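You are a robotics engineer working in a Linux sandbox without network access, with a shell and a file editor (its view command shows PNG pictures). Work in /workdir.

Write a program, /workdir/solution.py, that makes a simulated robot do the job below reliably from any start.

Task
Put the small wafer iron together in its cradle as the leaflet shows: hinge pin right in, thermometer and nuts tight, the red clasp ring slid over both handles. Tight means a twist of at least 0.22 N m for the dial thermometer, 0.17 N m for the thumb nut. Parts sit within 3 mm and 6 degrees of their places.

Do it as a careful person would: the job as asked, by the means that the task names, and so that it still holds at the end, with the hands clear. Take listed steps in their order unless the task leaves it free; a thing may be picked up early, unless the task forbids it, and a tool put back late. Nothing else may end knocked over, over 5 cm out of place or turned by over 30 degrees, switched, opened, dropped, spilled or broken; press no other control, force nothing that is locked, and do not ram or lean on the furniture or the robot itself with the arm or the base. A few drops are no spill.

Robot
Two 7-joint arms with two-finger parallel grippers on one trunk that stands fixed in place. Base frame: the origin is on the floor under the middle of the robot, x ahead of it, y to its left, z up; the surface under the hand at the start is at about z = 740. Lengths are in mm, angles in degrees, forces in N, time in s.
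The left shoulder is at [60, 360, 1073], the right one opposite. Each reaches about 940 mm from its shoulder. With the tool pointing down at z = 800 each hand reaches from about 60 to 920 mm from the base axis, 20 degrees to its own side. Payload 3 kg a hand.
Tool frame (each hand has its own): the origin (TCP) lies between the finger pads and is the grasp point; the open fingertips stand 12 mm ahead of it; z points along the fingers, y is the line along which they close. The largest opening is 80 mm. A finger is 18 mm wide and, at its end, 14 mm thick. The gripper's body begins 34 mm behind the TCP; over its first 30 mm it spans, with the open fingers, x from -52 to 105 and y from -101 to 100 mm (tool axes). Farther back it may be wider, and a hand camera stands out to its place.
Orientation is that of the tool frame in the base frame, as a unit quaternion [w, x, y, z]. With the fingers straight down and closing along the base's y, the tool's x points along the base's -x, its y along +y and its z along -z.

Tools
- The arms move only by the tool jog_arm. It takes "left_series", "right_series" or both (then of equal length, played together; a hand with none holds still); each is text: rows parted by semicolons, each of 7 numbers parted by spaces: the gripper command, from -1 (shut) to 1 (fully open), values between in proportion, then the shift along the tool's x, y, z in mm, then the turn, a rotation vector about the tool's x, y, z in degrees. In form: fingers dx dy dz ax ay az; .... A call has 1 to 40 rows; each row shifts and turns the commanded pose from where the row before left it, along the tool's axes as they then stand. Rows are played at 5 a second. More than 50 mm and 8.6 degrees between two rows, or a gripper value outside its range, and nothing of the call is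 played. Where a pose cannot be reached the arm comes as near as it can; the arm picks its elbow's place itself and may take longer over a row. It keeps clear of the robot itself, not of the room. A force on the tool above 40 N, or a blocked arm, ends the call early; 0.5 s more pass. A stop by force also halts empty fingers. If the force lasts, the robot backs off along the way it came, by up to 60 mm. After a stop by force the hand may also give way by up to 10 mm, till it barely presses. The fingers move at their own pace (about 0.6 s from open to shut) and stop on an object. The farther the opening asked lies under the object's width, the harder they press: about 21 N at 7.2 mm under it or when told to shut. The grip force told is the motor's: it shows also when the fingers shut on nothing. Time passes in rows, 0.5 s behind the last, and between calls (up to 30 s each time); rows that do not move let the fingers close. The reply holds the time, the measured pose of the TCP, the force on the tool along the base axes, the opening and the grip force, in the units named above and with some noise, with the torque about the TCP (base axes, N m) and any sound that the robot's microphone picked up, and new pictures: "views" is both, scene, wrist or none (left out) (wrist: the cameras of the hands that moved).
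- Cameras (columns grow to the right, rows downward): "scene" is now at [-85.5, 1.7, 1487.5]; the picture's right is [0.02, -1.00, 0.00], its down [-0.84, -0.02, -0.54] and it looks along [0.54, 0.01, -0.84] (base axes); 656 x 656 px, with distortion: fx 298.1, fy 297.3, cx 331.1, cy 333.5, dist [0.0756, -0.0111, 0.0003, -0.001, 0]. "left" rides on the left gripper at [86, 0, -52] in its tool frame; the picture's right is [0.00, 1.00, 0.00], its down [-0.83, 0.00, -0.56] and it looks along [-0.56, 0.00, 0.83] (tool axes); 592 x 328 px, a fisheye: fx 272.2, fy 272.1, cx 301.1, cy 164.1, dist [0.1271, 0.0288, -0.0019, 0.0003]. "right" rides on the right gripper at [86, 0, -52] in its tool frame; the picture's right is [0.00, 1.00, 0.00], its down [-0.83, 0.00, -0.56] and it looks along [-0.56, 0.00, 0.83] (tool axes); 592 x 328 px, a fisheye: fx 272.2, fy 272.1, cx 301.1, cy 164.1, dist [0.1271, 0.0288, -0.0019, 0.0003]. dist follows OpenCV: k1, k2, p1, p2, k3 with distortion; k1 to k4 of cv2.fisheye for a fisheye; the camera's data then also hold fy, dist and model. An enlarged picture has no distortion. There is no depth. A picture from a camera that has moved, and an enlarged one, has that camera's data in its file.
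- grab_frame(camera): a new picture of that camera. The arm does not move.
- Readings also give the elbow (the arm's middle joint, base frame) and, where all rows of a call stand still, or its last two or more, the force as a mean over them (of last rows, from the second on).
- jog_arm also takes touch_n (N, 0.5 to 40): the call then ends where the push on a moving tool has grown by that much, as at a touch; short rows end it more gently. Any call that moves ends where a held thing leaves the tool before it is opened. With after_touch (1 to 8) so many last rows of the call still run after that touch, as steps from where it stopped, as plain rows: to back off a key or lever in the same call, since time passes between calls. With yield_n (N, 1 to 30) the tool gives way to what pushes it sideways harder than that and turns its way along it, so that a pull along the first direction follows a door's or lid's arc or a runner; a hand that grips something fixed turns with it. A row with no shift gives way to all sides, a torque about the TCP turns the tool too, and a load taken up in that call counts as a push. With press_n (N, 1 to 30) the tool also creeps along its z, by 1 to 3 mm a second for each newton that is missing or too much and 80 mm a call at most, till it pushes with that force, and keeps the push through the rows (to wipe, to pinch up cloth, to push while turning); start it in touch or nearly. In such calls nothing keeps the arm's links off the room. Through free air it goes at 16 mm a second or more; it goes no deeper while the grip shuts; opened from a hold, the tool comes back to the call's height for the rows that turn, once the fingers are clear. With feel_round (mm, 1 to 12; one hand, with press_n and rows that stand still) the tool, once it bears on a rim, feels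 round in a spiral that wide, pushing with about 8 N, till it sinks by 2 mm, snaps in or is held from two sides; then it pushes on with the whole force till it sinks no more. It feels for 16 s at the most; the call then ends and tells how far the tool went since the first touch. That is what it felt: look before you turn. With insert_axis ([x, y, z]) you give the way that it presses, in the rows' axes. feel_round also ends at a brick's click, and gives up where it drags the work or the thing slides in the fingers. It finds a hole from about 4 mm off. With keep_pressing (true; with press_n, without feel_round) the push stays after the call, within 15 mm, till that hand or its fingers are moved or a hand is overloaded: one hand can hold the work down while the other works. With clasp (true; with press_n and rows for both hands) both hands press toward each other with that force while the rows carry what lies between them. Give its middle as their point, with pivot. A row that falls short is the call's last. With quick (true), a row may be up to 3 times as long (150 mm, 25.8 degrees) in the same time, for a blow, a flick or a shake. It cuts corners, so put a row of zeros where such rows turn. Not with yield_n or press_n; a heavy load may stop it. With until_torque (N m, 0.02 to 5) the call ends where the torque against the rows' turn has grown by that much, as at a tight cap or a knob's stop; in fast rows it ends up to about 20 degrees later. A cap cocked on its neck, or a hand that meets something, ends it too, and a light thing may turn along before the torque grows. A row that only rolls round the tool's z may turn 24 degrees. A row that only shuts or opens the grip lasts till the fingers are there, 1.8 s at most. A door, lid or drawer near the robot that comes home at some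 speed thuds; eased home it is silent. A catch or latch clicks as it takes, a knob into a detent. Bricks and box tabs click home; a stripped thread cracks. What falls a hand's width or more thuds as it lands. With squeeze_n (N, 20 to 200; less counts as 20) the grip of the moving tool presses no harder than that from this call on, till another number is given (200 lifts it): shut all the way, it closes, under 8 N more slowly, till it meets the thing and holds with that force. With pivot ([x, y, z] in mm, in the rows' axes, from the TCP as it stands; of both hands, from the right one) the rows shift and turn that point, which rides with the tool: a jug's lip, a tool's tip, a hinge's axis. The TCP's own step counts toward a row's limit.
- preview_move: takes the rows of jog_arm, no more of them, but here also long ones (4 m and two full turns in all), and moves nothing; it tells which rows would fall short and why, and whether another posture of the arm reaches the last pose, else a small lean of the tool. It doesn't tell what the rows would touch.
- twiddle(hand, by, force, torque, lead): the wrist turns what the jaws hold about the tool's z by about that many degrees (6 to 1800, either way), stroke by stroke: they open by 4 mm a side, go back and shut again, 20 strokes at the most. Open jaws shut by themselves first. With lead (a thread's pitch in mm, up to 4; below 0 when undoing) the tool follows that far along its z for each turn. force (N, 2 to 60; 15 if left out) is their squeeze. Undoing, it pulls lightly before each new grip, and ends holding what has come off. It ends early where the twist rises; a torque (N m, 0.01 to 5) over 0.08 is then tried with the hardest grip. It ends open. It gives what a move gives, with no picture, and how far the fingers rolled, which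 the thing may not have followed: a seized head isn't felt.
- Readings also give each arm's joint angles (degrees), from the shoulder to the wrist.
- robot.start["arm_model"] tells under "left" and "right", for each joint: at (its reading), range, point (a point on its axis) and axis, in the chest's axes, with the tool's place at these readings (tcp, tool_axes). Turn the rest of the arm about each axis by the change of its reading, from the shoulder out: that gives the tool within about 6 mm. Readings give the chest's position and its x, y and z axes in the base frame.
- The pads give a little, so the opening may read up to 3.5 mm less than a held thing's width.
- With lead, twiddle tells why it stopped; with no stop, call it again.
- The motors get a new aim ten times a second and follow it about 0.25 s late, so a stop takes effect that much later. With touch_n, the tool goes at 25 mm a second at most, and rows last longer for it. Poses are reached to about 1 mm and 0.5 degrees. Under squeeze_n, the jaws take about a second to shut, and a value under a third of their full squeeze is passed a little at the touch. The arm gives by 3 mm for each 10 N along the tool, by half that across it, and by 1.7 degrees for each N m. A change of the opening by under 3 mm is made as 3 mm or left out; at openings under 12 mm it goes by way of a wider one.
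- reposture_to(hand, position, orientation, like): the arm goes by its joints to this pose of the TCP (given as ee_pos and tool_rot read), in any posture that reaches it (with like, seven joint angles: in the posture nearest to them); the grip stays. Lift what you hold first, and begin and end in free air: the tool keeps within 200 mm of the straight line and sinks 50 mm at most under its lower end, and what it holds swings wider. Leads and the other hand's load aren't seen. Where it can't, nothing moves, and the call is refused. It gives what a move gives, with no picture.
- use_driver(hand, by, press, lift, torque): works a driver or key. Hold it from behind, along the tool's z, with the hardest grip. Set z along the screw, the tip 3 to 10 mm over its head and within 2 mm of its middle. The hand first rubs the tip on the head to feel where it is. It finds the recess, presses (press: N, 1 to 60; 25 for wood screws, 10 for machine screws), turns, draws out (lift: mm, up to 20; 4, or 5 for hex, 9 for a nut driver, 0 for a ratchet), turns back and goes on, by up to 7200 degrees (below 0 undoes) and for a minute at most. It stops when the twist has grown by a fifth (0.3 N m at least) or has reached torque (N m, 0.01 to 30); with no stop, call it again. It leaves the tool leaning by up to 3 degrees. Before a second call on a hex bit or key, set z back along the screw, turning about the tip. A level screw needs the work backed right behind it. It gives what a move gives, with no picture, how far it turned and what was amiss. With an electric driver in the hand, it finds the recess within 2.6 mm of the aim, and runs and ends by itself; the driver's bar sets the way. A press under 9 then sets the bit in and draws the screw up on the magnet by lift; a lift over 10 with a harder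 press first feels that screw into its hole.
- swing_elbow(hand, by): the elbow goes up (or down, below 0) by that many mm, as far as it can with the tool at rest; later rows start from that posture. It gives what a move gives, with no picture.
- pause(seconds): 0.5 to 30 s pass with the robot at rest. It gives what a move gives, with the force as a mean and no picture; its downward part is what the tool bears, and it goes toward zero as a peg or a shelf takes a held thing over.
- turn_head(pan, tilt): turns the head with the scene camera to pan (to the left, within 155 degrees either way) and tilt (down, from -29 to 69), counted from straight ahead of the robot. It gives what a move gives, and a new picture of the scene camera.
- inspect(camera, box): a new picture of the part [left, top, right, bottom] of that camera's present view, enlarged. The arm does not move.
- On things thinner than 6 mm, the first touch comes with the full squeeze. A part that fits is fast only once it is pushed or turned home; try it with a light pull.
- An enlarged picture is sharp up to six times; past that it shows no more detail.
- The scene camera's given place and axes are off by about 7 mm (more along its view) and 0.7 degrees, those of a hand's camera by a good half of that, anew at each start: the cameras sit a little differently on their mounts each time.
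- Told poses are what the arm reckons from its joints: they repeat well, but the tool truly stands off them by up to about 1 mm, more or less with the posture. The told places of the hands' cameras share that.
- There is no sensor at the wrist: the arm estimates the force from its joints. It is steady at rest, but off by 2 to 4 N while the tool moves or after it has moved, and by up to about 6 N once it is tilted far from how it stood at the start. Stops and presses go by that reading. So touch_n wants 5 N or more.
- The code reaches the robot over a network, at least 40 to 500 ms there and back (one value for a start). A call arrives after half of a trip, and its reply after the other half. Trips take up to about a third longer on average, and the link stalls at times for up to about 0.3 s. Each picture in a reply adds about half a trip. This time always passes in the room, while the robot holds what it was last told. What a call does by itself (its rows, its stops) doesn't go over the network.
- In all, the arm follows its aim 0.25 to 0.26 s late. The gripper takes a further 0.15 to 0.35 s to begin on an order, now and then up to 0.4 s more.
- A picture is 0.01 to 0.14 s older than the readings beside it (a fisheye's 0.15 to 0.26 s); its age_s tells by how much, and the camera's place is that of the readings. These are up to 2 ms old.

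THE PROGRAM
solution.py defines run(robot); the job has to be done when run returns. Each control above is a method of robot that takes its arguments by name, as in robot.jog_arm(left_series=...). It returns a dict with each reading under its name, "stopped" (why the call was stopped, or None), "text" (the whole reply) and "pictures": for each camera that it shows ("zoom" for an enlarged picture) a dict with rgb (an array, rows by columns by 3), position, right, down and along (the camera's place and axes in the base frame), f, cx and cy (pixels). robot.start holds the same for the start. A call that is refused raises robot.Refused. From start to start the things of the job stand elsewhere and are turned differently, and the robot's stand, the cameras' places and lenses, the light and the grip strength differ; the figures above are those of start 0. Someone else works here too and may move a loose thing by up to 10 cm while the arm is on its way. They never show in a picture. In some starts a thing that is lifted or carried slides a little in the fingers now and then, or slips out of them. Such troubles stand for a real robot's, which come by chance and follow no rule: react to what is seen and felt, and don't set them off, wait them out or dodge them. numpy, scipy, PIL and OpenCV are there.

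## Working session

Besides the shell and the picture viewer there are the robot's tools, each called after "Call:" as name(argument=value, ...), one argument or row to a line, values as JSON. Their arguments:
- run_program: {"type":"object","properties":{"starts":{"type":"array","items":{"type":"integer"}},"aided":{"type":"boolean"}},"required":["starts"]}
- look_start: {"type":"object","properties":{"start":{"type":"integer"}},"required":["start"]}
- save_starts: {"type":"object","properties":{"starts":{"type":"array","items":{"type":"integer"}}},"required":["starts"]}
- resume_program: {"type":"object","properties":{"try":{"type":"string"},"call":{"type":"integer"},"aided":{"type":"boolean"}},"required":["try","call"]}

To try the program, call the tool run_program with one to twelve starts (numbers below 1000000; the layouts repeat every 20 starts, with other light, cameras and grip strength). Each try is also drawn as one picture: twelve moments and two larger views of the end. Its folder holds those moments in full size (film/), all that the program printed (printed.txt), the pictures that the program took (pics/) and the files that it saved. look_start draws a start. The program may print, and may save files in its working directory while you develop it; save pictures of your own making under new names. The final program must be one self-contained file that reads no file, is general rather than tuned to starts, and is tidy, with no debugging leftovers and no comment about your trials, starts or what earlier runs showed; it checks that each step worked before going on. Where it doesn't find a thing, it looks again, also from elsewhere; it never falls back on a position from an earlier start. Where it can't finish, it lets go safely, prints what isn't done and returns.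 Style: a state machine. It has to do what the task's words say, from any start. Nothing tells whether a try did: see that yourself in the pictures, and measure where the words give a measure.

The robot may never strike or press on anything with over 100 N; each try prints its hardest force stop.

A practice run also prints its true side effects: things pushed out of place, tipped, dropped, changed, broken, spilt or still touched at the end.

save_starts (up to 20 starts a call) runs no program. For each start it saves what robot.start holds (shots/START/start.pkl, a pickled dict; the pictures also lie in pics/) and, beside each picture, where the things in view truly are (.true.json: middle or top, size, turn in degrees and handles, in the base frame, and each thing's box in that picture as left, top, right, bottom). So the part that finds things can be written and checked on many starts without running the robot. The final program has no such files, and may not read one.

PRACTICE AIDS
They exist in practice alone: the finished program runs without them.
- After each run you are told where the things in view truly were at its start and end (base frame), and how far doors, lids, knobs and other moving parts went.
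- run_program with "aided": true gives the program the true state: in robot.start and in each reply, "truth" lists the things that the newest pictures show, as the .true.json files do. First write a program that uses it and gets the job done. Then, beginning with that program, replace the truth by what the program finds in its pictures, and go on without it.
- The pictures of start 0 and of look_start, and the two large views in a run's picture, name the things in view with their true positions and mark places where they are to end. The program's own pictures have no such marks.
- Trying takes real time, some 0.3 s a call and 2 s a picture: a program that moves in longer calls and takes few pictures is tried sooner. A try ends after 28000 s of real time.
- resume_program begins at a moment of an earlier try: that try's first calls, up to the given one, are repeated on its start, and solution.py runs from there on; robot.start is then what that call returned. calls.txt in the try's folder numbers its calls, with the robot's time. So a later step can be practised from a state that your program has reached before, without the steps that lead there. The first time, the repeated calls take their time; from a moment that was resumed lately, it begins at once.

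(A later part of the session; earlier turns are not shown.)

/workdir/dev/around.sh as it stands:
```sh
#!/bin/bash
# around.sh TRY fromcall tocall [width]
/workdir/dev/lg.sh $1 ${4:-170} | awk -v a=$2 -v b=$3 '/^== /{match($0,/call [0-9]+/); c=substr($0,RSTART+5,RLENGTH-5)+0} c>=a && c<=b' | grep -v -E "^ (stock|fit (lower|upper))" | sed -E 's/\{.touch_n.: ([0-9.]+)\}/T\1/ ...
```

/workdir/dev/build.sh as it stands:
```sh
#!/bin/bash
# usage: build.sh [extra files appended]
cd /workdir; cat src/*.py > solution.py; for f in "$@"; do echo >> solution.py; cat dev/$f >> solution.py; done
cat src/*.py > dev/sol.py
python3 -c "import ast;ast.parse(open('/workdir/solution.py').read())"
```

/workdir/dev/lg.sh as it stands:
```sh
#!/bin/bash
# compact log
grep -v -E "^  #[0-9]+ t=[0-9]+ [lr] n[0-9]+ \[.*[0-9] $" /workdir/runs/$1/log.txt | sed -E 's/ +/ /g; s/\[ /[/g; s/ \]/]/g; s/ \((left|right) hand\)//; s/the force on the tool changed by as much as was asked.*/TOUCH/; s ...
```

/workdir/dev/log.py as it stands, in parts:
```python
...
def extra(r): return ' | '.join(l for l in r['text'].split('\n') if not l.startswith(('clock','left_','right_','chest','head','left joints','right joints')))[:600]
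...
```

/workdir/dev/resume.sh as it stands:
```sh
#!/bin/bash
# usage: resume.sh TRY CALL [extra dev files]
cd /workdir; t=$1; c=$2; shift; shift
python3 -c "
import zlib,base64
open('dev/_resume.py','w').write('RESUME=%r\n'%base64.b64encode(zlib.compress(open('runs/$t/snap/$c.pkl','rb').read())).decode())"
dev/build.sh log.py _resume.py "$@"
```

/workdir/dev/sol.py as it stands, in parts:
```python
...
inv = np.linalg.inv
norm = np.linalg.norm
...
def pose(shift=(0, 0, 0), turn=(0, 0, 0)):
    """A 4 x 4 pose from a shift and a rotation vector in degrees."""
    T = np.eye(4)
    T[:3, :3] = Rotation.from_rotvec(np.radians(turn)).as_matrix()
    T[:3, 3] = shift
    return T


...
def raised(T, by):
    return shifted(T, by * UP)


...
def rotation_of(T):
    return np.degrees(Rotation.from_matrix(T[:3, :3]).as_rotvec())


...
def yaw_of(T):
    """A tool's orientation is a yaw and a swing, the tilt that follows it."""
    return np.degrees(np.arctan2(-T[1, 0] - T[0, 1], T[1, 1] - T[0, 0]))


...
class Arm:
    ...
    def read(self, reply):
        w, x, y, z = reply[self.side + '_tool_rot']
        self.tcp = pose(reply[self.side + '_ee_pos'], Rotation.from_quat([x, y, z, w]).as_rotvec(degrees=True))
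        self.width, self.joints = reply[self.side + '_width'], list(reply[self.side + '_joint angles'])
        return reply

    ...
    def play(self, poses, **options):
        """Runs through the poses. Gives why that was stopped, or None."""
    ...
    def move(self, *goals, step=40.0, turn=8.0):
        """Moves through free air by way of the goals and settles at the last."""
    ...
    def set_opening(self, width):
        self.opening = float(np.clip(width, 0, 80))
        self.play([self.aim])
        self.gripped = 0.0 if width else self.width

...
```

```bash
cd /workdir; grep -E "^(==|!!|DROP)" runs/039_start204/log.txt | sed -E 's/ \(call ([0-9]+)\)/@\1/' | tr '\n' ';' | cut -c1-5000; echo; dev/around.sh 039_start204 690 760 200 | head -90
```

```text
== find_iron @0;== calibrate @5;== survey @40;== choose @43;== measure upper plate@43;== grasp upper plate@52;== carry upper plate@59;DROP upper plate [447. 199. 860.];!! trouble the part has slipped out of its hold;== recover upper plate@62;== search upper plate@66;!! trouble the upper plate is lost;== recover upper plate@75;== survey upper plate@77;== choose upper plate@84;== measure upper plate@84;== grasp upper plate@93;!! trouble something is in the way of the upper plate;== recover upper plate@98;== search upper plate@102;== choose upper plate@105;== measure upper plate@105;== grasp upper plate@114;== carry upper plate@121;== push upper plate@129;== check upper plate@132;== choose upper plate@133;== measure hinge pin@133;== grasp hinge pin@142;== carry hinge pin@150;DROP hinge pin [421.  16. 860.];!! trouble the part has slipped out of its hold;== recover hinge pin@153;== search hinge pin@157;== choose hinge pin@160;== measure hinge pin@160;== grasp hinge pin@169;== carry hinge pin@176;== push hinge pin@183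;== check hinge pin@188;== grasp hinge pin@189;== push hinge pin@195;== check hinge pin@198;== choose hinge pin@199;== measure heat cover@199;== grasp heat cover@208;== carry heat cover@215;DROP heat cover [555. 298. 861.];!! trouble the part has slipped out of its hold;== recover heat cover@218;== search heat cover@222;== choose heat cover@225;== measure heat cover@225;== grasp heat cover@234;== carry heat cover@241;== push heat cover@247;== check heat cover@250;== choose heat cover@251;== measure thermometer@251;== grasp thermometer@260;== carry thermometer@267;DROP thermometer [539. -44. 890.];!! trouble the part has slipped out of its hold;== recover thermometer@270;== search thermometer@274;== choose thermometer@277;== measure thermometer@277;== grasp thermometer@286;== carry thermometer@293;== push thermometer@299;== tighten thermometer@301;== check thermometer@307;== choose thermometer@308;== review hinge pin@308;== check hinge pin@308;== grasp hinge pin@311;== push hinge pin@317;== check hinge pin@320;== choose hinge pin@321;== measure spacer@321;== grasp spacer@330;!! trouble the spacer has been moved;== recover spacer@333;== search spacer@337;== choose spacer@340;== measure spacer@340;== grasp spacer@349;DROP spacer [ 559. -209.  779.];!! trouble the part has slipped out of its hold;== recover spacer@357;== search spacer@361;== choose spacer@364;== measure spacer@364;== grasp spacer@373;== carry spacer@380;== push spacer@389;== check spacer@394;== choose spacer@395;== measure spacer@395;== grasp spacer@404;== carry spacer@411;DROP spacer [483. -27. 860.];!! trouble the part has slipped out of its hold;== recover spacer@414;== search spacer@418;== choose spacer@421;== measure spacer@421;== grasp spacer@430;== carry spacer@437;== push spacer@445;== check spacer@448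;== choose spacer@449;== measure handle grip@449;== grasp handle grip@458;== carry handle grip@465;DROP handle grip [379. -14. 860.];!! trouble the part has slipped out of its hold;== recover handle grip@468;== search handle grip@472;== choose handle grip@475;== measure handle grip@475;== grasp handle grip@484;== carry handle grip@491;== push handle grip@497;== check handle grip@500;== choose handle grip@501;== measure thumb nut@501;== grasp thumb nut@510;== carry thumb nut@517;DROP thumb nut [505. -56. 860.];!! trouble the part has slipped out of its hold;== recover thumb nut@520;== search thumb nut@524;== choose thumb nut@527;== measure thumb nut@527;== grasp thumb nut@536;== carry thumb nut@543;== push thumb nut@550;== tighten thumb nut@551;== check thumb nut@556;== choose thumb nut@557;== review hinge pin@557;== check hinge pin@557;== grasp hinge pin@560;== push hinge pin@566;== check hinge pin@569;== choose hinge pin@570;== measure thumb nut@570;== grasp thumb nut@579;== carry thumb nut@586;DROP thumb nut [499. -74. 848.];!! trouble the part has slipped out of its hold;== recover thumb nut@589;== search thumb nut@593;== choose thumb nut@596;== measure thumb nut@596;== grasp thumb nut@605;== carry thumb nut@612;== push thumb nut@619;== tighten thumb nut@620;== check thumb nut@629;== grasp thumb nut@630;== push thumb nut@636;== tighten thumb nut@637;== check thumb nut@642;== grasp thumb nut@643;== push thumb nut@649;== tighten thumb nut@650;== check thumb nut@655;== grasp thumb nut@656;== push thumb nut@662;== tighten thumb nut@663;== check thumb nut@668;== grasp thumb nut@669;== push thumb nut@675;== tighten thumb nut@676;== check thumb nut@681;== grasp thumb nut@682;== push thumb nut@688;== tighten thumb nut@689;== check thumb nut@694;== grasp thumb nut@695;== push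 thumb nut@701;== tighten thumb nut@702;== check thumb nut@707;== grasp thumb nut@708;== push thumb nut@714;== tighten thumb nut@715;== check thumb nut@720;== grasp thumb nut@721;== push thumb nut@727;== tighten thumb nut@728;== check thumb nut@733;== grasp thumb nut@734;== push thumb nut@740;== tighten thumb nut@741;== check thumb nut@746;== grasp thumb nut@747;== p

== check thumb nut @694
 track upper plate [158] [-0.2 1.41 0.09] [-0.01 -0. -2.46] 0.81 0.7s
 best thumb nut [158] [532.1 -78.9 818.4] z [-0. -0. 1.] 0.85 of [0.85 0.84 0.83] [0.6 0.5]
 plan thumb nut 0.0s left 0.1 open 36.5 take [532. -79. 828.] yaw -90 sw [-0. 0.] put [533. -79. 827.] yaw -92 sw [-0. 0.]
== grasp thumb nut @695
 fit thumb nut [159] [-0.67 1. 0.01 -0. 0. 0.] 0.89
 fit thumb nut [159] [-0.67 1. 0.01 -0. 0. 0.] 0.89
 #700 t=2209 l n13 T8 [531.3 -77.9 826.7] err [-0.14 -0.02 -0.85] [-0.1 0.1 -0.2] F [-1.2 -0.4 -0.8] J [23 38 21 105 -19 40 -35] w 35.0 0.0 
== push thumb nut @701
 #702 t=2213 l n8 T7.0 [531.9 -78.1 826.6] err [0.46 -0.22 10.4] [-0.2 0. -0.2] F [-1.1 -1.6 0.2] J [23 38 21 105 -19 40 -35] w 22.0 22.3 TOUCH
== tighten thumb nut @702
 #703 t=2263 twiddle {'hand': 'left', 'by': 864, 'lead': 1.0, 'torque': 0.22100000000000003} | fingers rolled: 864.0 | strokes: 6
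 #704 t=2276 twiddle {'hand': 'left', 'by': 72, 'lead': 1.0, 'torque': 0.1955} | fingers rolled: 72.0 | strokes: 2
 #705 t=2290 twiddle {'hand': 'left', 'by': 72, 'lead': 1.0, 'torque': 0.1751} | fingers rolled: 72.0 | strokes: 2
== check thumb nut @707
 track upper plate [160] [-0.75 1.34 0.03] [-0. -0. -2.42] 0.84 0.6s
 best thumb nut [160] [531.9 -78.7 819.] z [-0. 0. 1.] 0.87 of [0.87 0.86 0.85] [1.2 0.3]
 plan thumb nut 0.0s left 0.1 open 36.5 take [532. -79. 828.] yaw -90 sw [-0. -0.] put [532. -79. 827.] yaw -92 sw [-0. 0.]
== grasp thumb nut @708
 fit thumb nut [161] [0.09 2.03 0. -0. 0. -0.] 0.87
 fit thumb nut [161] [0.1 2.03 -0. -0. 0. -0.] 0.88
 #713 t=2308 l n13 T8 [532.4 -77. 828.1] err [0.38 -0.31 -0.02] [0.2 0.3 -0.] F [-0.7 0.1 -1.5] J [23 38 21 105 -19 41 -35] w 35.0 0.1 
== push thumb nut @714
 #715 t=2311 l n8 T7.0 [532.6 -77.3 827.7] err [0.58 -0.61 10.93] [0.2 0.3 -0.] F [-1.2 0.4 0.1] J [23 38 21 105 -19 41 -35] w 22.0 22.0 TOUCH
== tighten thumb nut @715
 #716 t=2372 twiddle {'hand': 'left', 'by': 1055, 'lead': 1.0, 'torque': 0.22100000000000003} | fingers rolled: 1055.0 | strokes: 7
 #717 t=2386 twiddle {'hand': 'left', 'by': 72, 'lead': 1.0, 'torque': 0.1955} | fingers rolled: 72.0 | strokes: 2
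 #718 t=2406 twiddle {'hand': 'left', 'by': 72, 'lead': 1.0, 'torque': 0.1751} | fingers rolled: 72.0 | strokes: 2
== check thumb nut @720
 track upper plate [162] [-1.21 1.46 -0.12] [0.02 0.02 -2.36] 0.87 0.6s
 best thumb nut [162] [531.5 -78.9 818.1] z [-0. -0. 1.] 0.87 of [0.87 0.84 0.84] [0.5 0.5]
 plan thumb nut 0.0s left 0.1 open 36.5 take [532. -79. 827.] yaw -90 sw [-0. 0.] put [532. -79. 827.] yaw -92 sw [0. 0.]
== grasp thumb nut @721
 fit thumb nut [163] [-0.19 0.52 0.02 -0. 0. 0.] 0.88
 fit thumb nut [163] [-0.2 0.52 0.02 -0. 0. 0.] 0.88
 #726 t=2422 l n13 T8 [531. -77.8 827.8] err [-0.32 0.63 0.56] [-0.1 0.1 0.2] F [-0.9 -0.2 -2.1] J [24 38 20 105 -19 40 -35] w 35.2 0.0 
== push thumb nut @727
 #728 t=2426 l n7 T7.0 [531.2 -77.7 827.8] err [-0.12 0.73 10.49] [-0.1 0.1 0.2] F [-0.5 -0.1 -2.4] J [24 38 20 105 -19 40 -35] w 22.0 21.7 TOUCH
== tighten thumb nut @728
 #729 t=2484 twiddle {'hand': 'left', 'by': 898, 'lead': 1.0, 'torque': 0.22100000000000003} | fingers rolled: 898.0 | strokes: 7
 #730 t=2492 twiddle {'hand': 'left', 'by': 72, 'lead': 1.0, 'torque': 0.1955} | fingers rolled: 72.0 | strokes: 2
 #731 t=2500 twiddle {'hand': 'left', 'by': 72, 'lead': 1.0, 'torque': 0.1751} | fingers rolled: 72.0 | strokes: 2
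== check thumb nut @733
 track upper plate [164] [-1.28 1.03 0.36] [-0.05 0.01 -2.16] 0.83 0.6s
 best thumb nut [164] [532.1 -79.2 818.9] z [-0. -0. 1.] 0.87 of [0.86 0.86 0.85] [0.8 0.5]
 plan thumb nut 0.0s left 0.2 open 36.5 take [532. -79. 828.] yaw -90 sw [-0. 0.] put [533. -79. 827.] yaw -92 sw [-0. -0.]
== grasp thumb nut @734
 fit thumb nut [165] [-0.76 1.71 0. -0. -0. -0.] 0.87
 fit thumb nut [165] [-0.77 1.71 0. -0. -0. -0.] 0.88
 #739 t=2517 l n13 T8 [531.9 -77.3 828.4] err [0.6 0.21 0.42] [-0.3 0. -0.4] F [-1.4 -0.2 -3.2] J [23 38 21 105 -20 40 -35] w 35.2 0.1 
== push thumb nut @740
 #741 t=2520 l n7 T7.0 [532.1 -77.5 828.3] err [0.8 0.01 10.45] [-0.4 -0.1 -0.4] F [-1.3 0.1 -1.1] J [23 38 21 105 -20 40 -35] w 22.2 22.2 TOUCH
== tighten thumb nut @741
 #742 t=2571 twiddle {'hand': 'left', 'by': 884, 'lead': 1.0, 'torque': 0.22100000000000003} | fingers rolled: 884.0 | strokes: 6
 #743 t=2590 twiddle {'hand': 'left', 'by': 72, 'lead': 1.0, 'torque': 0.1955} | fingers rolled: 72.0 | strokes: 2
 #744 t=2604 twiddle {'hand': 'left', 'by': 72, 'lead': 1.0, 'torque': 0.1751} | fingers rolled: 72.0 | strokes: 2
== check thumb nut @746
 track upper plate [166] [-1.44 1.11 0.16] [-0.03 0.02 -2.03] 0.83 0.7s
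 best thumb nut [166] [532.5 -79.4 818.6] z [-0. -0. 1.] 0.87 of [0.86 0.84 0.84] [0.7 0.5]
 plan thumb nut 0.0s left 0.1 open 36.5 take [533. -79. 828.] yaw -90 sw [-0. 0.] put [533. -79. 827.] yaw -92 sw [-0. -0.]
== grasp thumb nut @747
 fit thumb nut [167] [-0.72 0.91 0.01 -0. -0. -0.] 0.9
 fit thumb nut [167] [-0.71 0.91 0.01 -0. -0. -0.] 0.89
 #752 t=2621 l n13 T8 [531.7 -79. 828.1] err [-0.08 -0.48 0.41] [0.4 -0.2 0.2] F [-1.9 -1.3 -1.6] J [24 38 20 105 -20 41 -34] w 35.0 0.2 
== push thumb nut @753
 #754 t=2624 l n7 T7.0 [532. -79.3 827.9] err [0.22 -0.78 10.17] [0.3 -0.2 0.2] F [-1.5 -1.1 -0.8] J [24 38 20 105 -20 41 -34] w 22.2 22.0 TOUCH
== tighten thumb nut @754
 #755 t=2674 twiddle {'hand': 'left', 'by': 782, 'lead': 1.0, 'torque': 0.22100000000000003} | fingers rolled: 782.0 | strokes: 6
 #756 t=2681 twiddle {'hand': 'left', 'by': 72, 'lead': 1.0, 'torque': 0.1955} | fingers rolled: 72.0 | strokes: 2
 #757 t=2695 twiddle {'hand': 'left', 'by': 72, 'lead': 1.0, 'torque': 0.1751} | fingers rolled: 72.0 | strokes: 2
== check thumb nut @759
 track upper plate [168] [-1.7 2.08 -0.14] [0.02 0.02 -2.14] 0.85 0.7s
 best thumb nut [168] [532.3 -78.2 818.3] z [0.01 -0.01 1.] 0.9 of [0.9 0.9 0.89] [0.7 0.1]
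 plan thumb nut 0.0s left 0.1 open 36.5 take [532. -78. 827.] yaw -90 sw [0. 0.] put [532. -78. 827.] yaw -92 sw [-0. -0.]
```

```bash
cd /workdir; grep -E "twiddle|^== (tighten|check)|best thumb|best therm" runs/039_start204/log.txt | sed -E 's/ +/ /g' | cut -c1-330 | head -60; cat runs/039_start204/printed.txt | tail -20; ls runs/039_start204
```

```text
== check upper plate (call 132)
== check hinge pin (call 188)
== check hinge pin (call 198)
== check heat cover (call 250)
 best thermometer [67, 68] [ 535.2 -190.8 751.8] z [-0.01 0. 1. ] 0.81 of [0.81 0.81 0.81] 
 best thermometer [72, 73] [447.3 -11.2 752.1] z [-0.01 0. 1. ] 0.82 of [0.82 0.82 0.81] 
== tighten thermometer (call 301)
 #304 t=683 twiddle {'hand': 'left', 'by': 1800, 'lead': 1.0, 'torque': 0.28600000000000003} | fingers rolled: 1080.0 | strokes: 7
 #305 t=728 twiddle {'hand': 'left', 'by': 956, 'lead': 1.0, 'torque': 0.28600000000000003} | fingers rolled: 364.0 | strokes: 5 | stopped: the twist at the wrist rose to the torque asked for
== check thermometer (call 307)
 best thermometer [77] [540.5 127.8 822.9] z [0. 0. 1.] 0.84 of [0.84 0.84 0.36] [0.2 0.2]
== check hinge pin (call 308)
== check hinge pin (call 320)
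== check spacer (call 394)
== check spacer (call 448)
== check handle grip (call 500)
 best thumb nut [123, 124] [ 381.3 -167.3 753.7] z [-0.01 0. 1. ] 0.95 of [0.95 0.95 0.95] 
 best thumb nut [128, 129] [ 436.4 -250.9 754.3] z [-0.01 0. 1. ] 0.93 of [0.92 0.92 0.91] 
== tighten thumb nut (call 551)
 #552 t=1271 twiddle {'hand': 'left', 'by': 1800, 'lead': 1.0, 'torque': 0.22100000000000003} | fingers rolled: 1070.0 | strokes: 7
 #553 t=1340 twiddle {'hand': 'left', 'by': 1800, 'lead': 1.0, 'torque': 0.22100000000000003} | fingers rolled: 1080.0 | strokes: 7
 #554 t=1361 twiddle {'hand': 'left', 'by': 945, 'lead': 1.0, 'torque': 0.22100000000000003} | fingers rolled: 21.0 | strokes: 2 | stopped: the twist at the wrist rose to the torque asked for
== check thumb nut (call 556)
 best thumb nut [133] [537.5 -18. 818.5] z [0. 0. 1.] 0.95 of [0.95 0.93 0.93] [0.7 0.3]
== check hinge pin (call 557)
== check hinge pin (call 569)
 best thumb nut [138, 139] [466.1 -61.8 745.1] z [-0.01 -0. 1. ] 0.84 of [0.83 0.83 0.83] 
 best thumb nut [143, 144] [498.6 -76.3 745.4] z [-0.01 0.01 1. ] 0.85 of [0.83 0.83 0.83] 
== tighten thumb nut (call 620)
 #623 t=1558 twiddle {'hand': 'left', 'by': 1800, 'lead': 1.0, 'torque': 0.22100000000000003} | fingers rolled: 1070.0 | strokes: 7
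 #624 t=1627 twiddle {'hand': 'left', 'by': 1800, 'lead': 1.0, 'torque': 0.22100000000000003} | fingers rolled: 1080.0 | strokes: 7
 #625 t=1684 twiddle {'hand': 'left', 'by': 766, 'lead': 1.0, 'torque': 0.22100000000000003} | fingers rolled: 766.0 | strokes: 6
 #626 t=1692 twiddle {'hand': 'left', 'by': 72, 'lead': 1.0, 'torque': 0.1955} | fingers rolled: 72.0 | strokes: 2
 #627 t=1705 twiddle {'hand': 'left', 'by': 72, 'lead': 1.0, 'torque': 0.1751} | fingers rolled: 72.0 | strokes: 2
== check thumb nut (call 629)
 best thumb nut [148] [532.4 -79. 818.1] z [ 0. -0.01 1. ] 0.93 of [0.92 0.9 0.89] [0.4 0.4]
== tighten thumb nut (call 637)
 #638 t=1774 twiddle {'hand': 'left', 'by': 759, 'lead': 1.0, 'torque': 0.22100000000000003} | fingers rolled: 759.0 | strokes: 6
 #639 t=1781 twiddle {'hand': 'left', 'by': 72, 'lead': 1.0, 'torque': 0.1955} | fingers rolled: 72.0 | strokes: 2
 #640 t=1795 twiddle {'hand': 'left', 'by': 72, 'lead': 1.0, 'torque': 0.1751} | fingers rolled: 72.0 | strokes: 2
== check thumb nut (call 642)
 best thumb nut [150] [532.9 -79.1 818.6] z [0. 0. 1.] 0.89 of [0.89 0.88 0.88] [0.9 0.2]
== tighten thumb nut (call 650)
 #651 t=1875 twiddle {'hand': 'left', 'by': 918, 'lead': 1.0, 'torque': 0.22100000000000003} | fingers rolled: 918.0 | strokes: 7
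 #652 t=1882 twiddle {'hand': 'left', 'by': 72, 'lead': 1.0, 'torque': 0.1955} | fingers rolled: 72.0 | strokes: 2
 #653 t=1890 twiddle {'hand': 'left', 'by': 72, 'lead': 1.0, 'torque': 0.1751} | fingers rolled: 72.0 | strokes: 2
== check thumb nut (call 655)
 best thumb nut [152] [531.8 -78.8 819. ] z [-0. 0. 1.] 0.85 of [0.85 0.83 0.83] [1.1 0.4]
== tighten thumb nut (call 663)
 #664 t=1972 twiddle {'hand': 'left', 'by': 1048, 'lead': 1.0, 'torque': 0.22100000000000003} | fingers rolled: 1048.0 | strokes: 7
 #665 t=1985 twiddle {'hand': 'left', 'by': 72, 'lead': 1.0, 'torque': 0.1955} | fingers rolled: 72.0 | strokes: 2
 #666 t=2005 twiddle {'hand': 'left', 'by': 72, 'lead': 1.0, 'torque': 0.1751} | fingers rolled: 72.0 | strokes: 2
== check thumb nut (call 668)
 best thumb nut [154] [532.5 -78.1 818.4] z [ 0. -0. 1.] 0.89 of [0.88 0.88 0.88] [0.6 0.3]
== tighten thumb nut (call 676)
 #677 t=2074 twiddle {'hand': 'left', 'by': 836, 'lead': 1.0, 'torque': 0.22100000000000003} | fingers rolled: 836.0 | strokes: 6
 #678 t=2088 twiddle {'hand': 'left', 'by': 72, 'lead': 1.0, 'torque': 0.1955} | fingers rolled: 72.0 | strokes: 2
 #679 t=2102 twiddle {'hand': 'left', 'by': 72, 'lead': 1.0, 'torque': 0.1751} | fingers rolled: 72.0 | strokes: 2
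== check thumb nut (call 681)
 best thumb nut [156] [532.1 -79.5 818.7] z [ 0. -0. 1.] 0.88 of [0.88 0.84 0.84] [0.6 0.7]
[75] search: the upper plate is lost
[98] grasp: something is in the way of the upper plate
DROP hinge pin [421.  16. 860.]
[153] carry: the part has slipped out of its hold
DROP heat cover [555. 298. 861.]
[218] carry: the part has slipped out of its hold
DROP thermometer [539. -44. 890.]
[270] carry: the part has slipped out of its hold
[333] grasp: the spacer has been moved
DROP spacer [ 559. -209.  779.]
[357] grasp: the part has slipped out of its hold
DROP spacer [483. -27. 860.]
[414] carry: the part has slipped out of its hold
DROP handle grip [379. -14. 860.]
[468] carry: the part has slipped out of its hold
DROP thumb nut [505. -56. 860.]
[520] carry: the part has slipped out of its hold
DROP thumb nut [499. -74. 848.]
[589] carry: the part has slipped out of its hold
dev stop 760
calls.txt
film
film.png
fits.pkl
log.txt
pics
printed.txt
snap
solution.py
views.pkl
```

```bash
cd /workdir; for d in runs/03[1248]_start* runs/039_start*; do f=$(grep -E "n[0-9]+ \{'touch_n'.*w 2[12]\.[0-9] " $d/log.txt | tail -1 | sed -E 's/.* w [0-9.]+ ([0-9.]+).*/\1/'); echo "$d F=$f $(grep -E "twiddle|^== tighten" $d/log.txt | sed -E "s/^== tighten (th[a-z]).*/|\1/; s/.*'torque': (0\.[0-9]{2,3}).*rolled: ([-0-9]+).*/\1:\2/" | tr '\n' ' ' | cut -c1-220)"; done | sed 's/runs\///'
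```

```text
031_start57 F=45.4 |the 0.286:1060 0.286:409 |thu 0.221:1070 0.221:900 0.221:215 |thu 0.221:1070 0.221:900 0.221:199 
031_start66 F=21.3 |the 0.286:1070 0.286:389 |thu 0.221:1050 0.221:1090 0.221:122 |thu 0.221:1070 0.221:1070 0.221:37 
031_start70 F=40.7 |the 0.286:1050 0.286:395 |thu 0.221:1070 0.221:900 0.221:184 |thu 0.221:1060 0.221:900 0.221:209 
031_start71 F=36.8 |the 0.286:1060 0.286:389 |thu 0.221:1060 0.221:900 0.221:483 |thu 0.221:1070 0.221:900 0.221:221 
031_start80 F=26.2 |the 0.286:1070 0.286:389 |thu 0.221:1080 0.221:900 0.221:401 |thu 0.221:1090 0.221:900 0.221:455 
031_start81 F=29.2 |the 0.286:1070 0.286:389 |thu 0.221:1080 0.221:900 0.221:209 |thu 0.221:1090 0.221:890 0.221:184 
031_start82 F=21.1 |the 0.286:1070 0.286:389 |thu 0.221:1090 0.221:1080 0.221:22 |thu 0.221:1060 0.221:1080 0.221:244 
031_start83 F=38.2 |the 0.286:1070 0.286:389 |thu 0.221:1080 0.221:900 0.221:184 |thu 0.221:1090 0.221:900 0.221:135 
031_start84 F=39.7 |the 0.286:1080 0.286:364 |thu 0.221:1070 0.221:900 0.221:184 |thu 0.221:1070 0.221:900 0.221:209 
031_start85 F=43.0 |the 0.286:1050 0.286:389 |thu 0.221:1070 0.221:900 0.221:228 |thu 0.221:1070 0.221:900 0.221:256 
031_start88 F=24.2 |the 0.286:1000 0.286:455 |thu 0.221:1080 0.221:900 0.221:462 |thu 0.221:990 0.221:930 0.221:333 
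031_start89 F=27.0 |the 0.286:1080 0.286:364 |thu 0.221:1060 0.221:900 0.221:267 |thu 0.221:1080 0.221:890 0.221:209 
032_start86 F=41.3 |the 0.286:1070 0.286:389 |thu 0.221:1050 0.221:910 0.221:416 |thu 0.221:1050 0.221:900 0.221:380 
032_start87 F=36.5 |the 0.286:1070 0.286:402 |thu 0.221:1060 0.221:900 0.221:364 |thu 0.221:1060 0.221:900 0.221:507 
032_start90 F=37.2 |the 0.286:1050 0.286:389 |thu 0.221:1070 0.221:900 0.221:445 |thu 0.221:1060 0.221:900 0.221:210 
032_start91 F=25.6 |the 0.286:1070 0.286:380 |thu 0.221:1060 0.221:900 0.221:250 |thu 0.221:1070 0.221:900 0.221:184 
032_start92 F=20.9 |the 0.286:1080 0.286:380 |thu 0.221:1080 0.221:1080 0.221:28 |thu 0.221:1080 0.221:1080 0.221:145 
032_start93 F=42.5 |the 0.286:1080 0.286:364 
032_start94 F=21.6 |the 0.286:1070 0.286:389 |thu 0.221:1070 0.221:1080 0.221:11 |thu 0.221:1080 0.221:1080 0.221:243 
032_start95 F=30.4 |the 0.286:1060 0.286:389 |thu 0.221:1070 0.221:900 0.221:529 |thu 0.221:1080 0.221:890 0.221:473 
032_start96 F=20.4 |the 0.286:1050 0.286:399 |thu 0.221:1060 0.221:1080 0.221:465 |thu 0.221:1070 0.221:1080 0.221:37 
032_start97 F=30.9 |the 0.286:1060 0.286:390 |thu 0.221:1070 0.221:900 0.221:213 |thu 0.221:1080 0.221:900 0.221:337 
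032_start98 F=39.0 |the 0.286:1060 0.286:389 |thu 0.221:1070 0.221:900 0.221:327 |thu 0.221:1080 0.221:890 0.221:209 
032_start99 F=35.9 |the 0.286:1070 0.286:389 |thu 0.221:1080 0.221:900 0.221:290 |thu 0.221:1080 0.221:900 0.221:470 
034_start100 F=28.1 |the 0.286:1070 0.286:389 |thu 0.221:1080 0.221:900 0.221:184 |thu 0.221:1060 0.221:900 0.221:234 
034_start101 F=25.7 
034_start102 F=29.0 |the 0.286:1070 0.286:379 |thu 0.221:1090 0.221:900 0.221:135 |thu 0.221:1060 0.221:900 0.221:327 
034_start103 F=30.2 |the 0.286:1070 0.286:395 |thu 0.221:1080 0.221:900 0.221:255 |thu 0.221:1090 0.221:900 0.221:327 
034_start104 F=36.6 |the 0.286:1080 0.286:371 |thu 0.221:1070 0.221:900 0.221:441 |thu 0.221:1070 0.221:900 0.221:210 
034_start105 F=29.3 |the 0.286:1050 0.286:432 |thu 0.221:1070 0.221:900 0.221:261 |thu 0.221:1060 0.221:900 0.221:364 
034_start106 F=32.7 |the 0.286:1070 0.286:395 |thu 0.221:1050 0.221:910 0.221:184 |thu 0.221:1070 0.221:900 0.221:199 
034_start107 F=40.2 |the 0.286:1070 0.286:389 |thu 0.221:1060 0.221:900 0.221:364 |thu 0.221:1060 0.221:900 0.221:209 
034_start108 F=31.7 |the 0.286:1090 0.286:364 |thu 0.221:1080 0.221:900 0.221:184 |thu 0.221:1070 0.221:900 0.221:261 
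034_start111 F=25.4 
034_start91 F= 
034_start93 F=42.2 |the 0.286:1080 0.286:364 |thu 0.221:1060 0.221:900 0.221:209 |thu 0.221:1060 0.221:900 0.221:254 
038_start109 F=41.2 |the 0.286:1080 0.286:370 |thu 0.221:1060 0.221:900 0.221:209 |thu 0.221:1070 0.221:900 0.221:296 
038_start110 F=30.5 |the 0.286:1050 0.286:396 |thu 0.221:1070 0.221:900 0.221:365 |thu 0.221:1060 0.221:900 0.221:184 
038_start112 F=22.0 |the 0.286:1080 0.286:364 |thu 0.221:1080 0.221:1080 0.221:359 0.221:212 |thu 0.221:1080 0.221:1080 0.221:28 
038_start113 F=19.7 |the 0.286:1080 0.286:364 |thu 0.221:1060 0.221:1080 0.221:37 |thu 0.221:1070 0.221:1080 0.221:272 
038_start114 F=41.9 |the 0.286:1070 0.286:389 |thu 0.221:1070 0.221:900 0.221:184 |thu 0.221:1080 0.221:900 0.221:184 
038_start115 F=26.1 |the 0.286:1060 0.286:389 |thu 0.221:1070 0.221:900 0.221:185 |thu 0.221:1080 0.221:890 0.221:276 
038_start116 F=24.7 |the 0.286:1060 0.286:400 |thu 0.221:1060 0.221:900 0.221:436 |thu 0.221:1070 0.221:900 0.221:382 0.221:2 
038_start117 F=26.9 |the 0.286:1070 0.286:379 |thu 0.221:1070 0.221:1080 0.221:523 0.221:243 0.195:72 0.175:72 |thu 0.221:308 |thu 0.221:1060 0.221:910 0.221:676 0.221:270 0.195:72 0.175:72 |thu 0.221:614 
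038_start118 F=37.8 |the 0.286:1060 0.286:389 |thu 0.221:1070 0.221:900 0.221:209 |thu 0.221:1080 0.221:890 0.221:183 
038_start119 F=27.9 |the 0.286:1070 0.286:396 |thu 0.221:1080 0.221:900 0.221:451 |thu 0.221:1080 0.221:900 0.221:600 0.221:336 0.195:72 0.175:72 |thu 0.221:217 
038_start126 F=33.2 |the 0.286:1070 0.286:395 |thu 0.221:1050 0.221:910 0.221:209 |thu 0.221:1070 0.221:900 0.221:209 
038_start131 F=26.9 |the 0.286:1060 0.286:389 |thu 0.221:1060 0.221:900 0.221:827 |thu 0.221:1070 0.221:900 0.221:676 0.221:185 
039_start200 F=22.4 |the 0.286:1070 0.286:395 |thu 0.221:1080 0.221:900 0.221:286 
039_start201 F=43.1 |the 0.286:1070 0.286:389 |thu 0.221:1080 0.221:900 0.221:184 |thu 0.221:1080 0.221:900 0.221:484 
039_start202 F=26.7 
039_start203 F=29.9 
039_start204 F=22.0 |the 0.286:1080 0.286:364 |thu 0.221:1070 0.221:1080 0.221:21 |thu 0.221:1070 0.221:1080 0.221:766 0.195:72 0.175:72 |thu 0.221:759 0.195:72 0.175:72 |thu 0.221:918 0.195:72 0.175:72 |thu 0.221:1048 0.195:72 0.175:72 |th
039_start205 F=27.4 |the 0.286:1050 0.286:422 |thu 0.221:1070 0.221:900 0.221:274 |thu 0.221:1060 0.221:900 0.221:900 0.221:56 0.195:72 0.175:58 
039_start207 F=43.4 |the 0.286:1070 0.286:389 |thu 0.221:1060 0.221:900 0.221:261 |thu 0.221:1060 0.221:900 0.221:327 
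039_start208 F=36.4 |the 0.286:1090 0.286:365 
```

```bash
cd /workdir; grep -l -i -E "crack" runs/*/log.txt | head; grep -h -o -i -E "sound[^|]*|heard[^|]*" runs/03*/log.txt | sed -E 's/[0-9.]+/N/g' | sort | uniq -c | sort -rn | head; ls runs/039_start204/snap | sort -n | tr '\n' ' ' | tail -c 400; 
cat > dev/h5.py <<'EOF'
def HOOK(job,state):
    arm=job.arm; R=job.robot
    def rd(tag):
        r=arm.read(R.pause(seconds=0.5)); s=arm.side
        print(tag,'tcp',arm.tcp[:3,3].round(1),'yaw',round(yaw_of(arm.tcp),1),'F',r[s+'_wrist_force'],'T',r[s+'_wrist_torque'],'w',arm.width,r[s+'_finger_force'],extra(r))
        return r
    def roll(by,n=4):
        poses=[arm.aim@pose(turn=(0,0,by*(k+1)/n)) for k in range(n)]
        st=arm.play(poses); 
        if st: print('stopped',st)
    r=rd('start')
    start=arm.aim
    for dz in (0,-2):
        arm.set_opening(32); arm.aim=arm.tcp
        arm.play([raised(start,dz)@pose(turn=(0,0,0))]*2) if norm(rotation_of(inv(arm.aim)@start))<8 else arm.move(raised(start,dz))
        rd('open')
        arm.set_opening(0); rd('shut')
        for k in range(9):
            roll(4 if k<3 else 15); rd(f'roll {k}')
    arm.set_opening(32); arm.move(start); rd('open')
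    for kw in (dict(torque=0.175),dict(torque=0.175,force=60),dict(torque=0.12),dict()):
        r=arm.read(R.twiddle(hand=arm.side,by=150,lead=0.01,**kw)); print(kw,extra(r),r['clock'],arm.tcp[:3,3]); arm.aim=arm.tcp; arm.opening=arm.width
    return None
EOF
dev/resume.sh 039_start204 637 h5.py
```

```text
      2 heard: thud 
586.pkl 589.pkl 593.pkl 596.pkl 605.pkl 612.pkl 619.pkl 620.pkl 629.pkl 630.pkl 636.pkl 637.pkl 642.pkl 643.pkl 649.pkl 650.pkl 655.pkl 656.pkl 662.pkl 663.pkl 668.pkl 669.pkl 675.pkl 676.pkl 681.pkl 682.pkl 688.pkl 689.pkl 694.pkl 695.pkl 701.pkl 702.pkl 707.pkl 708.pkl 714.pkl 715.pkl 720.pkl 721.pkl 727.pkl 728.pkl 733.pkl 734.pkl 740.pkl 741.pkl 746.pkl 747.pkl 753.pkl 754.pkl 759.pkl 760.pkl 
```

Call:
resume_program(
  try="039_start204",
  call=637,
  aided=true,
)

```text
start 204: the program ran to its end; ended at 1881 s after 54 calls; force stops 0; side effects: none; picture: runs/040_start204/film.png
truly, at the start (base frame, mm): upper baking plate middle [342.0, 265.0, 766.0], turned -80.0 degrees; hinge pin middle [374.0, -130.0, 756.0], turned -90.0 degrees; heat cover middle [556.0, 345.0, 751.0], turned 155.0 degrees; handle grip middle [333.0, 2.0, 747.0], turned 92.0 degrees; clasp ring middle [294.0, -386.0, 754.0], turned -2.0 degrees; heat spacer middle [435.0, -3.0, 745.0], turned 83.0 degrees; heat spacer middle [471.0, -186.0, 745.0], turned -83.0 degrees; dial thermometer middle [535.0, -192.0, 752.0], turned -38.0 degrees; thumb nut middle [381.0, -168.0, 754.0], turned 37.0 degrees; thumb nut middle [436.0, -252.0, 754.0], turned 4.0 degrees; small iron lower half middle [542.0, 45.0, 779.0], turned -90.0 degrees; leaflet middle [795.0, 141.0, 873.0], turned -81.0 degrees; iron parts board middle [377.0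, -195.0, 746.0], turned -90.0 degrees; take-home box lid flap middle [452.0, -572.0, 741.0], turned to 0.0 degrees (shut 90.0, open 0.0)
truly, at the end (base frame, mm): upper baking plate middle [538.0, 44.0, 801.0], turned -92.0 degrees; hinge pin middle [537.0, 220.0, 784.0], turned 90.0 degrees; heat cover middle [541.0, 126.0, 799.0], turned 134.0 degrees; handle grip middle [534.0, -49.0, 805.0], turned 88.0 degrees; clasp ring middle [294.0, -386.0, 754.0], turned -2.0 degrees; heat spacer middle [532.0, -79.0, 793.0], turned 79.0 degrees; heat spacer middle [535.0, -19.0, 793.0], turned -135.0 degrees; dial thermometer middle [541.0, 126.0, 822.0], turned 75.0 degrees; thumb nut middle [532.0, -78.0, 818.0], turned -110.0 degrees; thumb nut middle [535.0, -19.0, 818.0], turned 4.0 degrees; small iron lower half middle [542.0, 45.0, 779.0], turned -91.0 degrees; iron parts board middle [377.0, -195.0, 746.0], turned -90.0 degrees; take-home box left lid wing middle [349.0, -667.0, 741.0], turned to 0.0 degrees (shut 90.0, open 0.0); take-home box left back ear middle [339.0, -774.0, 741.0], turned to 0.0 degrees (shut 90.0, open 0.0); leaflet middle [795.0, 141.0, 873.0], turned -81.0 degrees; take-home box lid middle [452.0, -670.0, 741.0], turned to 0.0 degrees (shut 90.0, open 0.0)
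truly, parts that move: take-home box lid flap turns from 90 (shut) to 0 (open) degrees: 0 at the start, 0 to 0 on the way, 0 at the end; take-home box left lid wing turns from 90 (shut) to 0 (open) degrees: 0 at the start, 0 to 0 on the way, 0 at the end; take-home box lid turns from 90 (shut) to 0 (open) degrees: 0 at the start, 0 to 0 on the way, 0 at the end; take-home box back wall turns from 90 (shut) to 0 (open) degrees: -0 at the start, -0 to -0 on the way, -0 at the end; take-home box left back ear turns from 90 (shut) to 0 (open) degrees: 0 at the start, 0 to 0 on the way, 0 at the end
-1.6, -1.8, -2.1] T [-0.07, -0.17, 0.2] w 31.9 0.1 
shut tcp [532.1 -77.9 826.1] yaw -89.9 F [-1.1, -2.1, -1.7] T [0.06, -0.17, 0.13] w 22.0 22.2 
roll 0 tcp [532.1 -77.9 826.1] yaw -94.0 F [-2.3, -1.0, -1.1] T [0.1, -0.23, 0.04] w 22.0 22.3 
roll 1 tcp [532.3 -78.1 826.1] yaw -97.9 F [-2.3, 2.3, -1.3] T [0.01, -0.2, 0.12] w 22.0 22.8 
roll 2 tcp [532.3 -78.1 826.1] yaw -101.9 F [-2.6, -0.1, -1.6] T [-0.12, -0.3, 0.2] w 22.0 22.1 
roll 3 tcp [532.4 -78.1 826.2] yaw -116.7 F [-1.9, 0.8, -1.0] T [-0.29, -0.03, 0.12] w 22.0 22.4 
roll 4 tcp [532.4 -78.  826.2] yaw -132.0 F [-1.3, 0.8, -1.1] T [-0.12, -0.08, -0.03] w 22.0 22.3 
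roll 5 tcp [532.6 -78.3 826.2] yaw -146.8 F [-1.1, -0.4, -0.6] T [0.01, -0.04, 0.09] w 22.0 22.2 
roll 6 tcp [532.6 -78.2 826.2] yaw -161.7 F [-2.2, -0.4, -1.5] T [-0.06, -0.17, 0.06] w 22.0 22.1 
roll 7 tcp [532.4 -78.4 826.5] yaw -176.6 F [1.2, 0.7, -2.7] T [-0.27, -0.3, -0.02] w 22.0 22.3 
roll 8 tcp [532.4 -78.6 826.5] yaw 168.2 F [1.4, -0.3, -2.3] T [-0.08, -0.04, 0.01] w 22.0 22.4 
open tcp [532.  -78.  824.9] yaw -89.8 F [-0.8, -0.2, -0.4] T [-0.31, 0.07, -0.01] w 31.9 0.1 
shut tcp [532.1 -78.  825. ] yaw -89.8 F [-0.7, -0.3, -0.3] T [-0.31, 0.06, 0.0] w 22.0 21.7 
roll 0 tcp [532. -78. 825.] yaw -93.9 F [-2.4, 0.5, -1.5] T [-0.31, -0.25, 0.09] w 22.0 22.3 
roll 1 tcp [531.9 -78.1 825. ] yaw -97.9 F [-1.9, 0.6, -2.2] T [-0.27, -0.14, 0.02] w 22.0 22.4 
roll 2 tcp [532.  -78.1 825. ] yaw -102.0 F [-2.1, 1.4, -2.0] T [-0.29, -0.09, 0.12] w 22.0 22.8 
roll 3 tcp [531.9 -78.5 825. ] yaw -116.9 F [-1.8, 0.2, -2.8] T [-0.16, -0.09, 0.06] w 22.0 22.4 
roll 4 tcp [531.8 -78.8 825.2] yaw -131.7 F [-2.7, -0.1, -1.4] T [-0.07, -0.18, 0.01] w 22.0 22.1 
roll 5 tcp [531.7 -78.7 825.2] yaw -146.8 F [-2.4, 0.2, -1.3] T [-0.1, -0.12, -0.02] w 22.0 22.4 
roll 6 tcp [532.  -78.5 825.2] yaw -161.7 F [-1.8, 1.1, -1.3] T [-0.23, -0.3, 0.19] w 22.0 21.9 
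roll 7 tcp [531.8 -78.8 825.2] yaw -176.7 F [-1.8, 1.0, -0.3] T [-0.31, -0.15, 0.02] w 22.0 22.1 
roll 8 tcp [531.8 -78.8 825.3] yaw 168.2 F [-1.3, 0.9, -1.3] T [-0.13, -0.23, -0.01] w 22.0 22.3 
open tcp [532.  -78.5 826.2] yaw -89.9 F [-2.8, 2.2, -0.9] T [-0.35, -0.13, 0.21] w 32.1 0.0 
{'torque': 0.175} fingers rolled: 150.0 | strokes: 2 1818.1 [532.  -78.2 826.4]
{'torque': 0.175, 'force': 60} fingers rolled: 150.0 | strokes: 3 1842.8 [532.4 -78.3 826.3]
{'torque': 0.12} fingers rolled: 150.0 | strokes: 2 1858.3 [532.  -78.7 826.9]
{} fingers rolled: 150.0 | strokes: 3 1880.9 [532.3 -77.8 827.1]
```

```bash
cd /workdir; head -c 1800 runs/040_start204/printed.txt; 
cat > dev/h5.py <<'EOF'
def HOOK(job,state):
    arm=job.arm; R=job.robot
    def tr(tag):
        r=R.grab_frame(camera=arm.side); T=r.get('truth') or []
        T=T if isinstance(T,list) else T.get('things',T)
        print(tag,[ {k:v for k,v in t.items() if k in('middle','turn','turned','turn_deg')} for t in T if 'nut' in t.get('name','') or 'upper' in t.get('name','')])
        return T
    T=tr('start'); print([t for t in T if 'nut' in t.get('name','')][:1])
    start=arm.aim
    for k in range(3):
        poses=[arm.aim@pose(turn=(0,0,20*(j+1)/4)) for j in range(4)]
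        arm.play(poses); tr(f'roll yaw {yaw_of(arm.tcp):.0f}')
    for k in range(2):
        poses=[arm.aim@pose(turn=(0,0,-30*(j+1)/4)) for j in range(4)]
        arm.play(poses); tr(f'roll yaw {yaw_of(arm.tcp):.0f}')
    for kw in (dict(torque=0.22),dict(torque=0.22),dict(torque=0.22),dict(torque=0.22)):
        r=arm.read(R.twiddle(hand=arm.side,by=100,lead=1.0,**kw)); print(kw,extra(r),r['clock'],arm.tcp[:3,3]); arm.aim=arm.tcp; arm.opening=arm.width
        tr('tw')
    return None
EOF
dev/resume.sh 039_start204 637 h5.py
```

```text
start tcp [532.2 -79.  826.7] yaw -89.9 F [-1.3, -0.5, 0.0] T [-0.2, -0.02, 0.3] w 22.0 21.3 
open tcp [532.  -78.9 826.3] yaw -89.9 F [-1.6, -1.8, -2.1] T [-0.07, -0.17, 0.2] w 31.9 0.1 
shut tcp [532.1 -77.9 826.1] yaw -89.9 F [-1.1, -2.1, -1.7] T [0.06, -0.17, 0.13] w 22.0 22.2 
roll 0 tcp [532.1 -77.9 826.1] yaw -94.0 F [-2.3, -1.0, -1.1] T [0.1, -0.23, 0.04] w 22.0 22.3 
roll 1 tcp [532.3 -78.1 826.1] yaw -97.9 F [-2.3, 2.3, -1.3] T [0.01, -0.2, 0.12] w 22.0 22.8 
roll 2 tcp [532.3 -78.1 826.1] yaw -101.9 F [-2.6, -0.1, -1.6] T [-0.12, -0.3, 0.2] w 22.0 22.1 
roll 3 tcp [532.4 -78.1 826.2] yaw -116.7 F [-1.9, 0.8, -1.0] T [-0.29, -0.03, 0.12] w 22.0 22.4 
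roll 4 tcp [532.4 -78.  826.2] yaw -132.0 F [-1.3, 0.8, -1.1] T [-0.12, -0.08, -0.03] w 22.0 22.3 
roll 5 tcp [532.6 -78.3 826.2] yaw -146.8 F [-1.1, -0.4, -0.6] T [0.01, -0.04, 0.09] w 22.0 22.2 
roll 6 tcp [532.6 -78.2 826.2] yaw -161.7 F [-2.2, -0.4, -1.5] T [-0.06, -0.17, 0.06] w 22.0 22.1 
roll 7 tcp [532.4 -78.4 826.5] yaw -176.6 F [1.2, 0.7, -2.7] T [-0.27, -0.3, -0.02] w 22.0 22.3 
roll 8 tcp [532.4 -78.6 826.5] yaw 168.2 F [1.4, -0.3, -2.3] T [-0.08, -0.04, 0.01] w 22.0 22.4 
open tcp [532.  -78.  824.9] yaw -89.8 F [-0.8, -0.2, -0.4] T [-0.31, 0.07, -0.01] w 31.9 0.1 
shut tcp [532.1 -78.  825. ] yaw -89.8 F [-0.7, -0.3, -0.3] T [-0.31, 0.06, 0.0] w 22.0 21.7 
roll 0 tcp [532. -78. 825.] yaw -93.9 F [-2.4, 0.5, -1.5] T [-0.31, -0.25, 0.09] w 22.0 22.3 
roll 1 tcp [531.9 -78.1 825. ] yaw -97.9 F [-1.9, 0.6, -2.2] T [-0.27, -0.14, 0.02] w 22.0 22.4 
roll 2 tcp [532.  -78.1 825. ] yaw -102.0 F [-2.1, 1.4, -2.0] T [-0.29, -0.09, 0.12] w 22.0 22.8 
roll 3 tcp [531.9 -78.5 825. ] yaw -116.9 F [-1.8, 0.2, -2.8] T [-0.16, -0.09, 0.06] w 22.0 22.4 
roll 4 tcp [531.8 -78.8 825.2] yaw -131.7 F [-2.7, -0.1, -1.4] T 
```

Call:
resume_program(
  try="039_start204",
  call=637,
  aided=true,
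)

```text
start 204: the program ran to its end; ended at 1797 s after 19 calls; force stops 0; side effects: none; picture: runs/041_start204/film.png
truly, at the start (base frame, mm): upper baking plate middle [342.0, 265.0, 766.0], turned -80.0 degrees; hinge pin middle [374.0, -130.0, 756.0], turned -90.0 degrees; heat cover middle [556.0, 345.0, 751.0], turned 155.0 degrees; handle grip middle [333.0, 2.0, 747.0], turned 92.0 degrees; clasp ring middle [294.0, -386.0, 754.0], turned -2.0 degrees; heat spacer middle [435.0, -3.0, 745.0], turned 83.0 degrees; heat spacer middle [471.0, -186.0, 745.0], turned -83.0 degrees; dial thermometer middle [535.0, -192.0, 752.0], turned -38.0 degrees; thumb nut middle [381.0, -168.0, 754.0], turned 37.0 degrees; thumb nut middle [436.0, -252.0, 754.0], turned 4.0 degrees; small iron lower half middle [542.0, 45.0, 779.0], turned -90.0 degrees; leaflet middle [795.0, 141.0, 873.0], turned -81.0 degrees; iron parts board middle [377.0, -195.0, 746.0], turned -90.0 degrees; take-home box lid flap middle [452.0, -572.0, 741.0], turned to 0.0 degrees (shut 90.0, open 0.0)
truly, at the end (base frame, mm): upper baking plate middle [537.0, 44.0, 801.0], turned -93.0 degrees; hinge pin middle [537.0, 220.0, 784.0], turned 90.0 degrees; heat cover middle [541.0, 126.0, 799.0], turned 134.0 degrees; handle grip middle [534.0, -49.0, 805.0], turned 88.0 degrees; clasp ring middle [294.0, -386.0, 754.0], turned -2.0 degrees; dial thermometer middle [541.0, 126.0, 822.0], turned 75.0 degrees; thumb nut middle [533.0, -79.0, 818.0], turned -68.0 degrees; thumb nut middle [535.0, -19.0, 818.0], turned 4.0 degrees; small iron lower half middle [542.0, 45.0, 779.0], turned -91.0 degrees; iron parts board middle [377.0, -195.0, 746.0], turned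 -90.0 degrees; take-home box left lid wing middle [349.0, -667.0, 741.0], turned to 0.0 degrees (shut 90.0, open 0.0); take-home box left back ear middle [339.0, -774.0, 741.0], turned to 0.0 degrees (shut 90.0, open 0.0); leaflet middle [795.0, 141.0, 873.0], turned -81.0 degrees; take-home box lid middle [452.0, -670.0, 741.0], turned to 0.0 degrees (shut 90.0, open 0.0); take-home box back wall middle [452.0, -773.0, 741.0], turned to -0.0 degrees (shut 90.0, open 0.0); take-home box left side middle [339.0, -882.0, 741.0], turned to 0.0 degrees (shut 90.0, open 0.0)
truly, parts that move: take-home box lid flap turns from 90 (shut) to 0 (open) degrees: 0 at the start, 0 to 0 on the way, 0 at the end; take-home box left lid wing turns from 90 (shut) to 0 (open) degrees: 0 at the start, 0 to 0 on the way, 0 at the end; take-home box left back ear turns from 90 (shut) to 0 (open) degrees: 0 at the start, 0 to 0 on the way, 0 at the end; take-home box lid turns from 90 (shut) to 0 (open) degrees: 0 at the start, 0 to 0 on the way, 0 at the end; take-home box back wall turns from 90 (shut) to 0 (open) degrees: -0 at the start, -0 to -0 on the way, -0 at the end; take-home box left side turns from 90 (shut) to 0 (open) degrees: 0 at the start, 0 to 0 on the way, 0 at the end
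start [{}, {}, {}]
[{'name': 'thumb nut', 'centre': [532.0, -80.0, 818.0], 'size': [22.0, 22.0, 12.0], 'yaw': -26.0, 'tilt': 180, 'foot_top_z': [812.0, 824.0]}]
roll yaw -110 [{}, {}, {}]
roll yaw -130 [{}, {}, {}]
roll yaw -150 [{}, {}, {}]
roll yaw -120 [{}, {}, {}]
roll yaw -90 [{}, {}, {}]
{'torque': 0.22} fingers rolled: 100.0 | strokes: 2 1745.3 [531.6 -78.2 826.5]
tw [{}, {}, {}]
{'torque': 0.22} fingers rolled: 100.0 | strokes: 2 1760.2 [532.  -77.8 826.6]
tw [{}, {}, {}]
{'torque': 0.22} fingers rolled: 100.0 | strokes: 3 1781.1 [531.8 -78.6 826.5]
tw [{}, {}, {}]
{'torque': 0.22} fingers rolled: 100.0 | strokes: 2 1795.7 [532.6 -77.9 826.9]
tw [{}, {}, {}]
```

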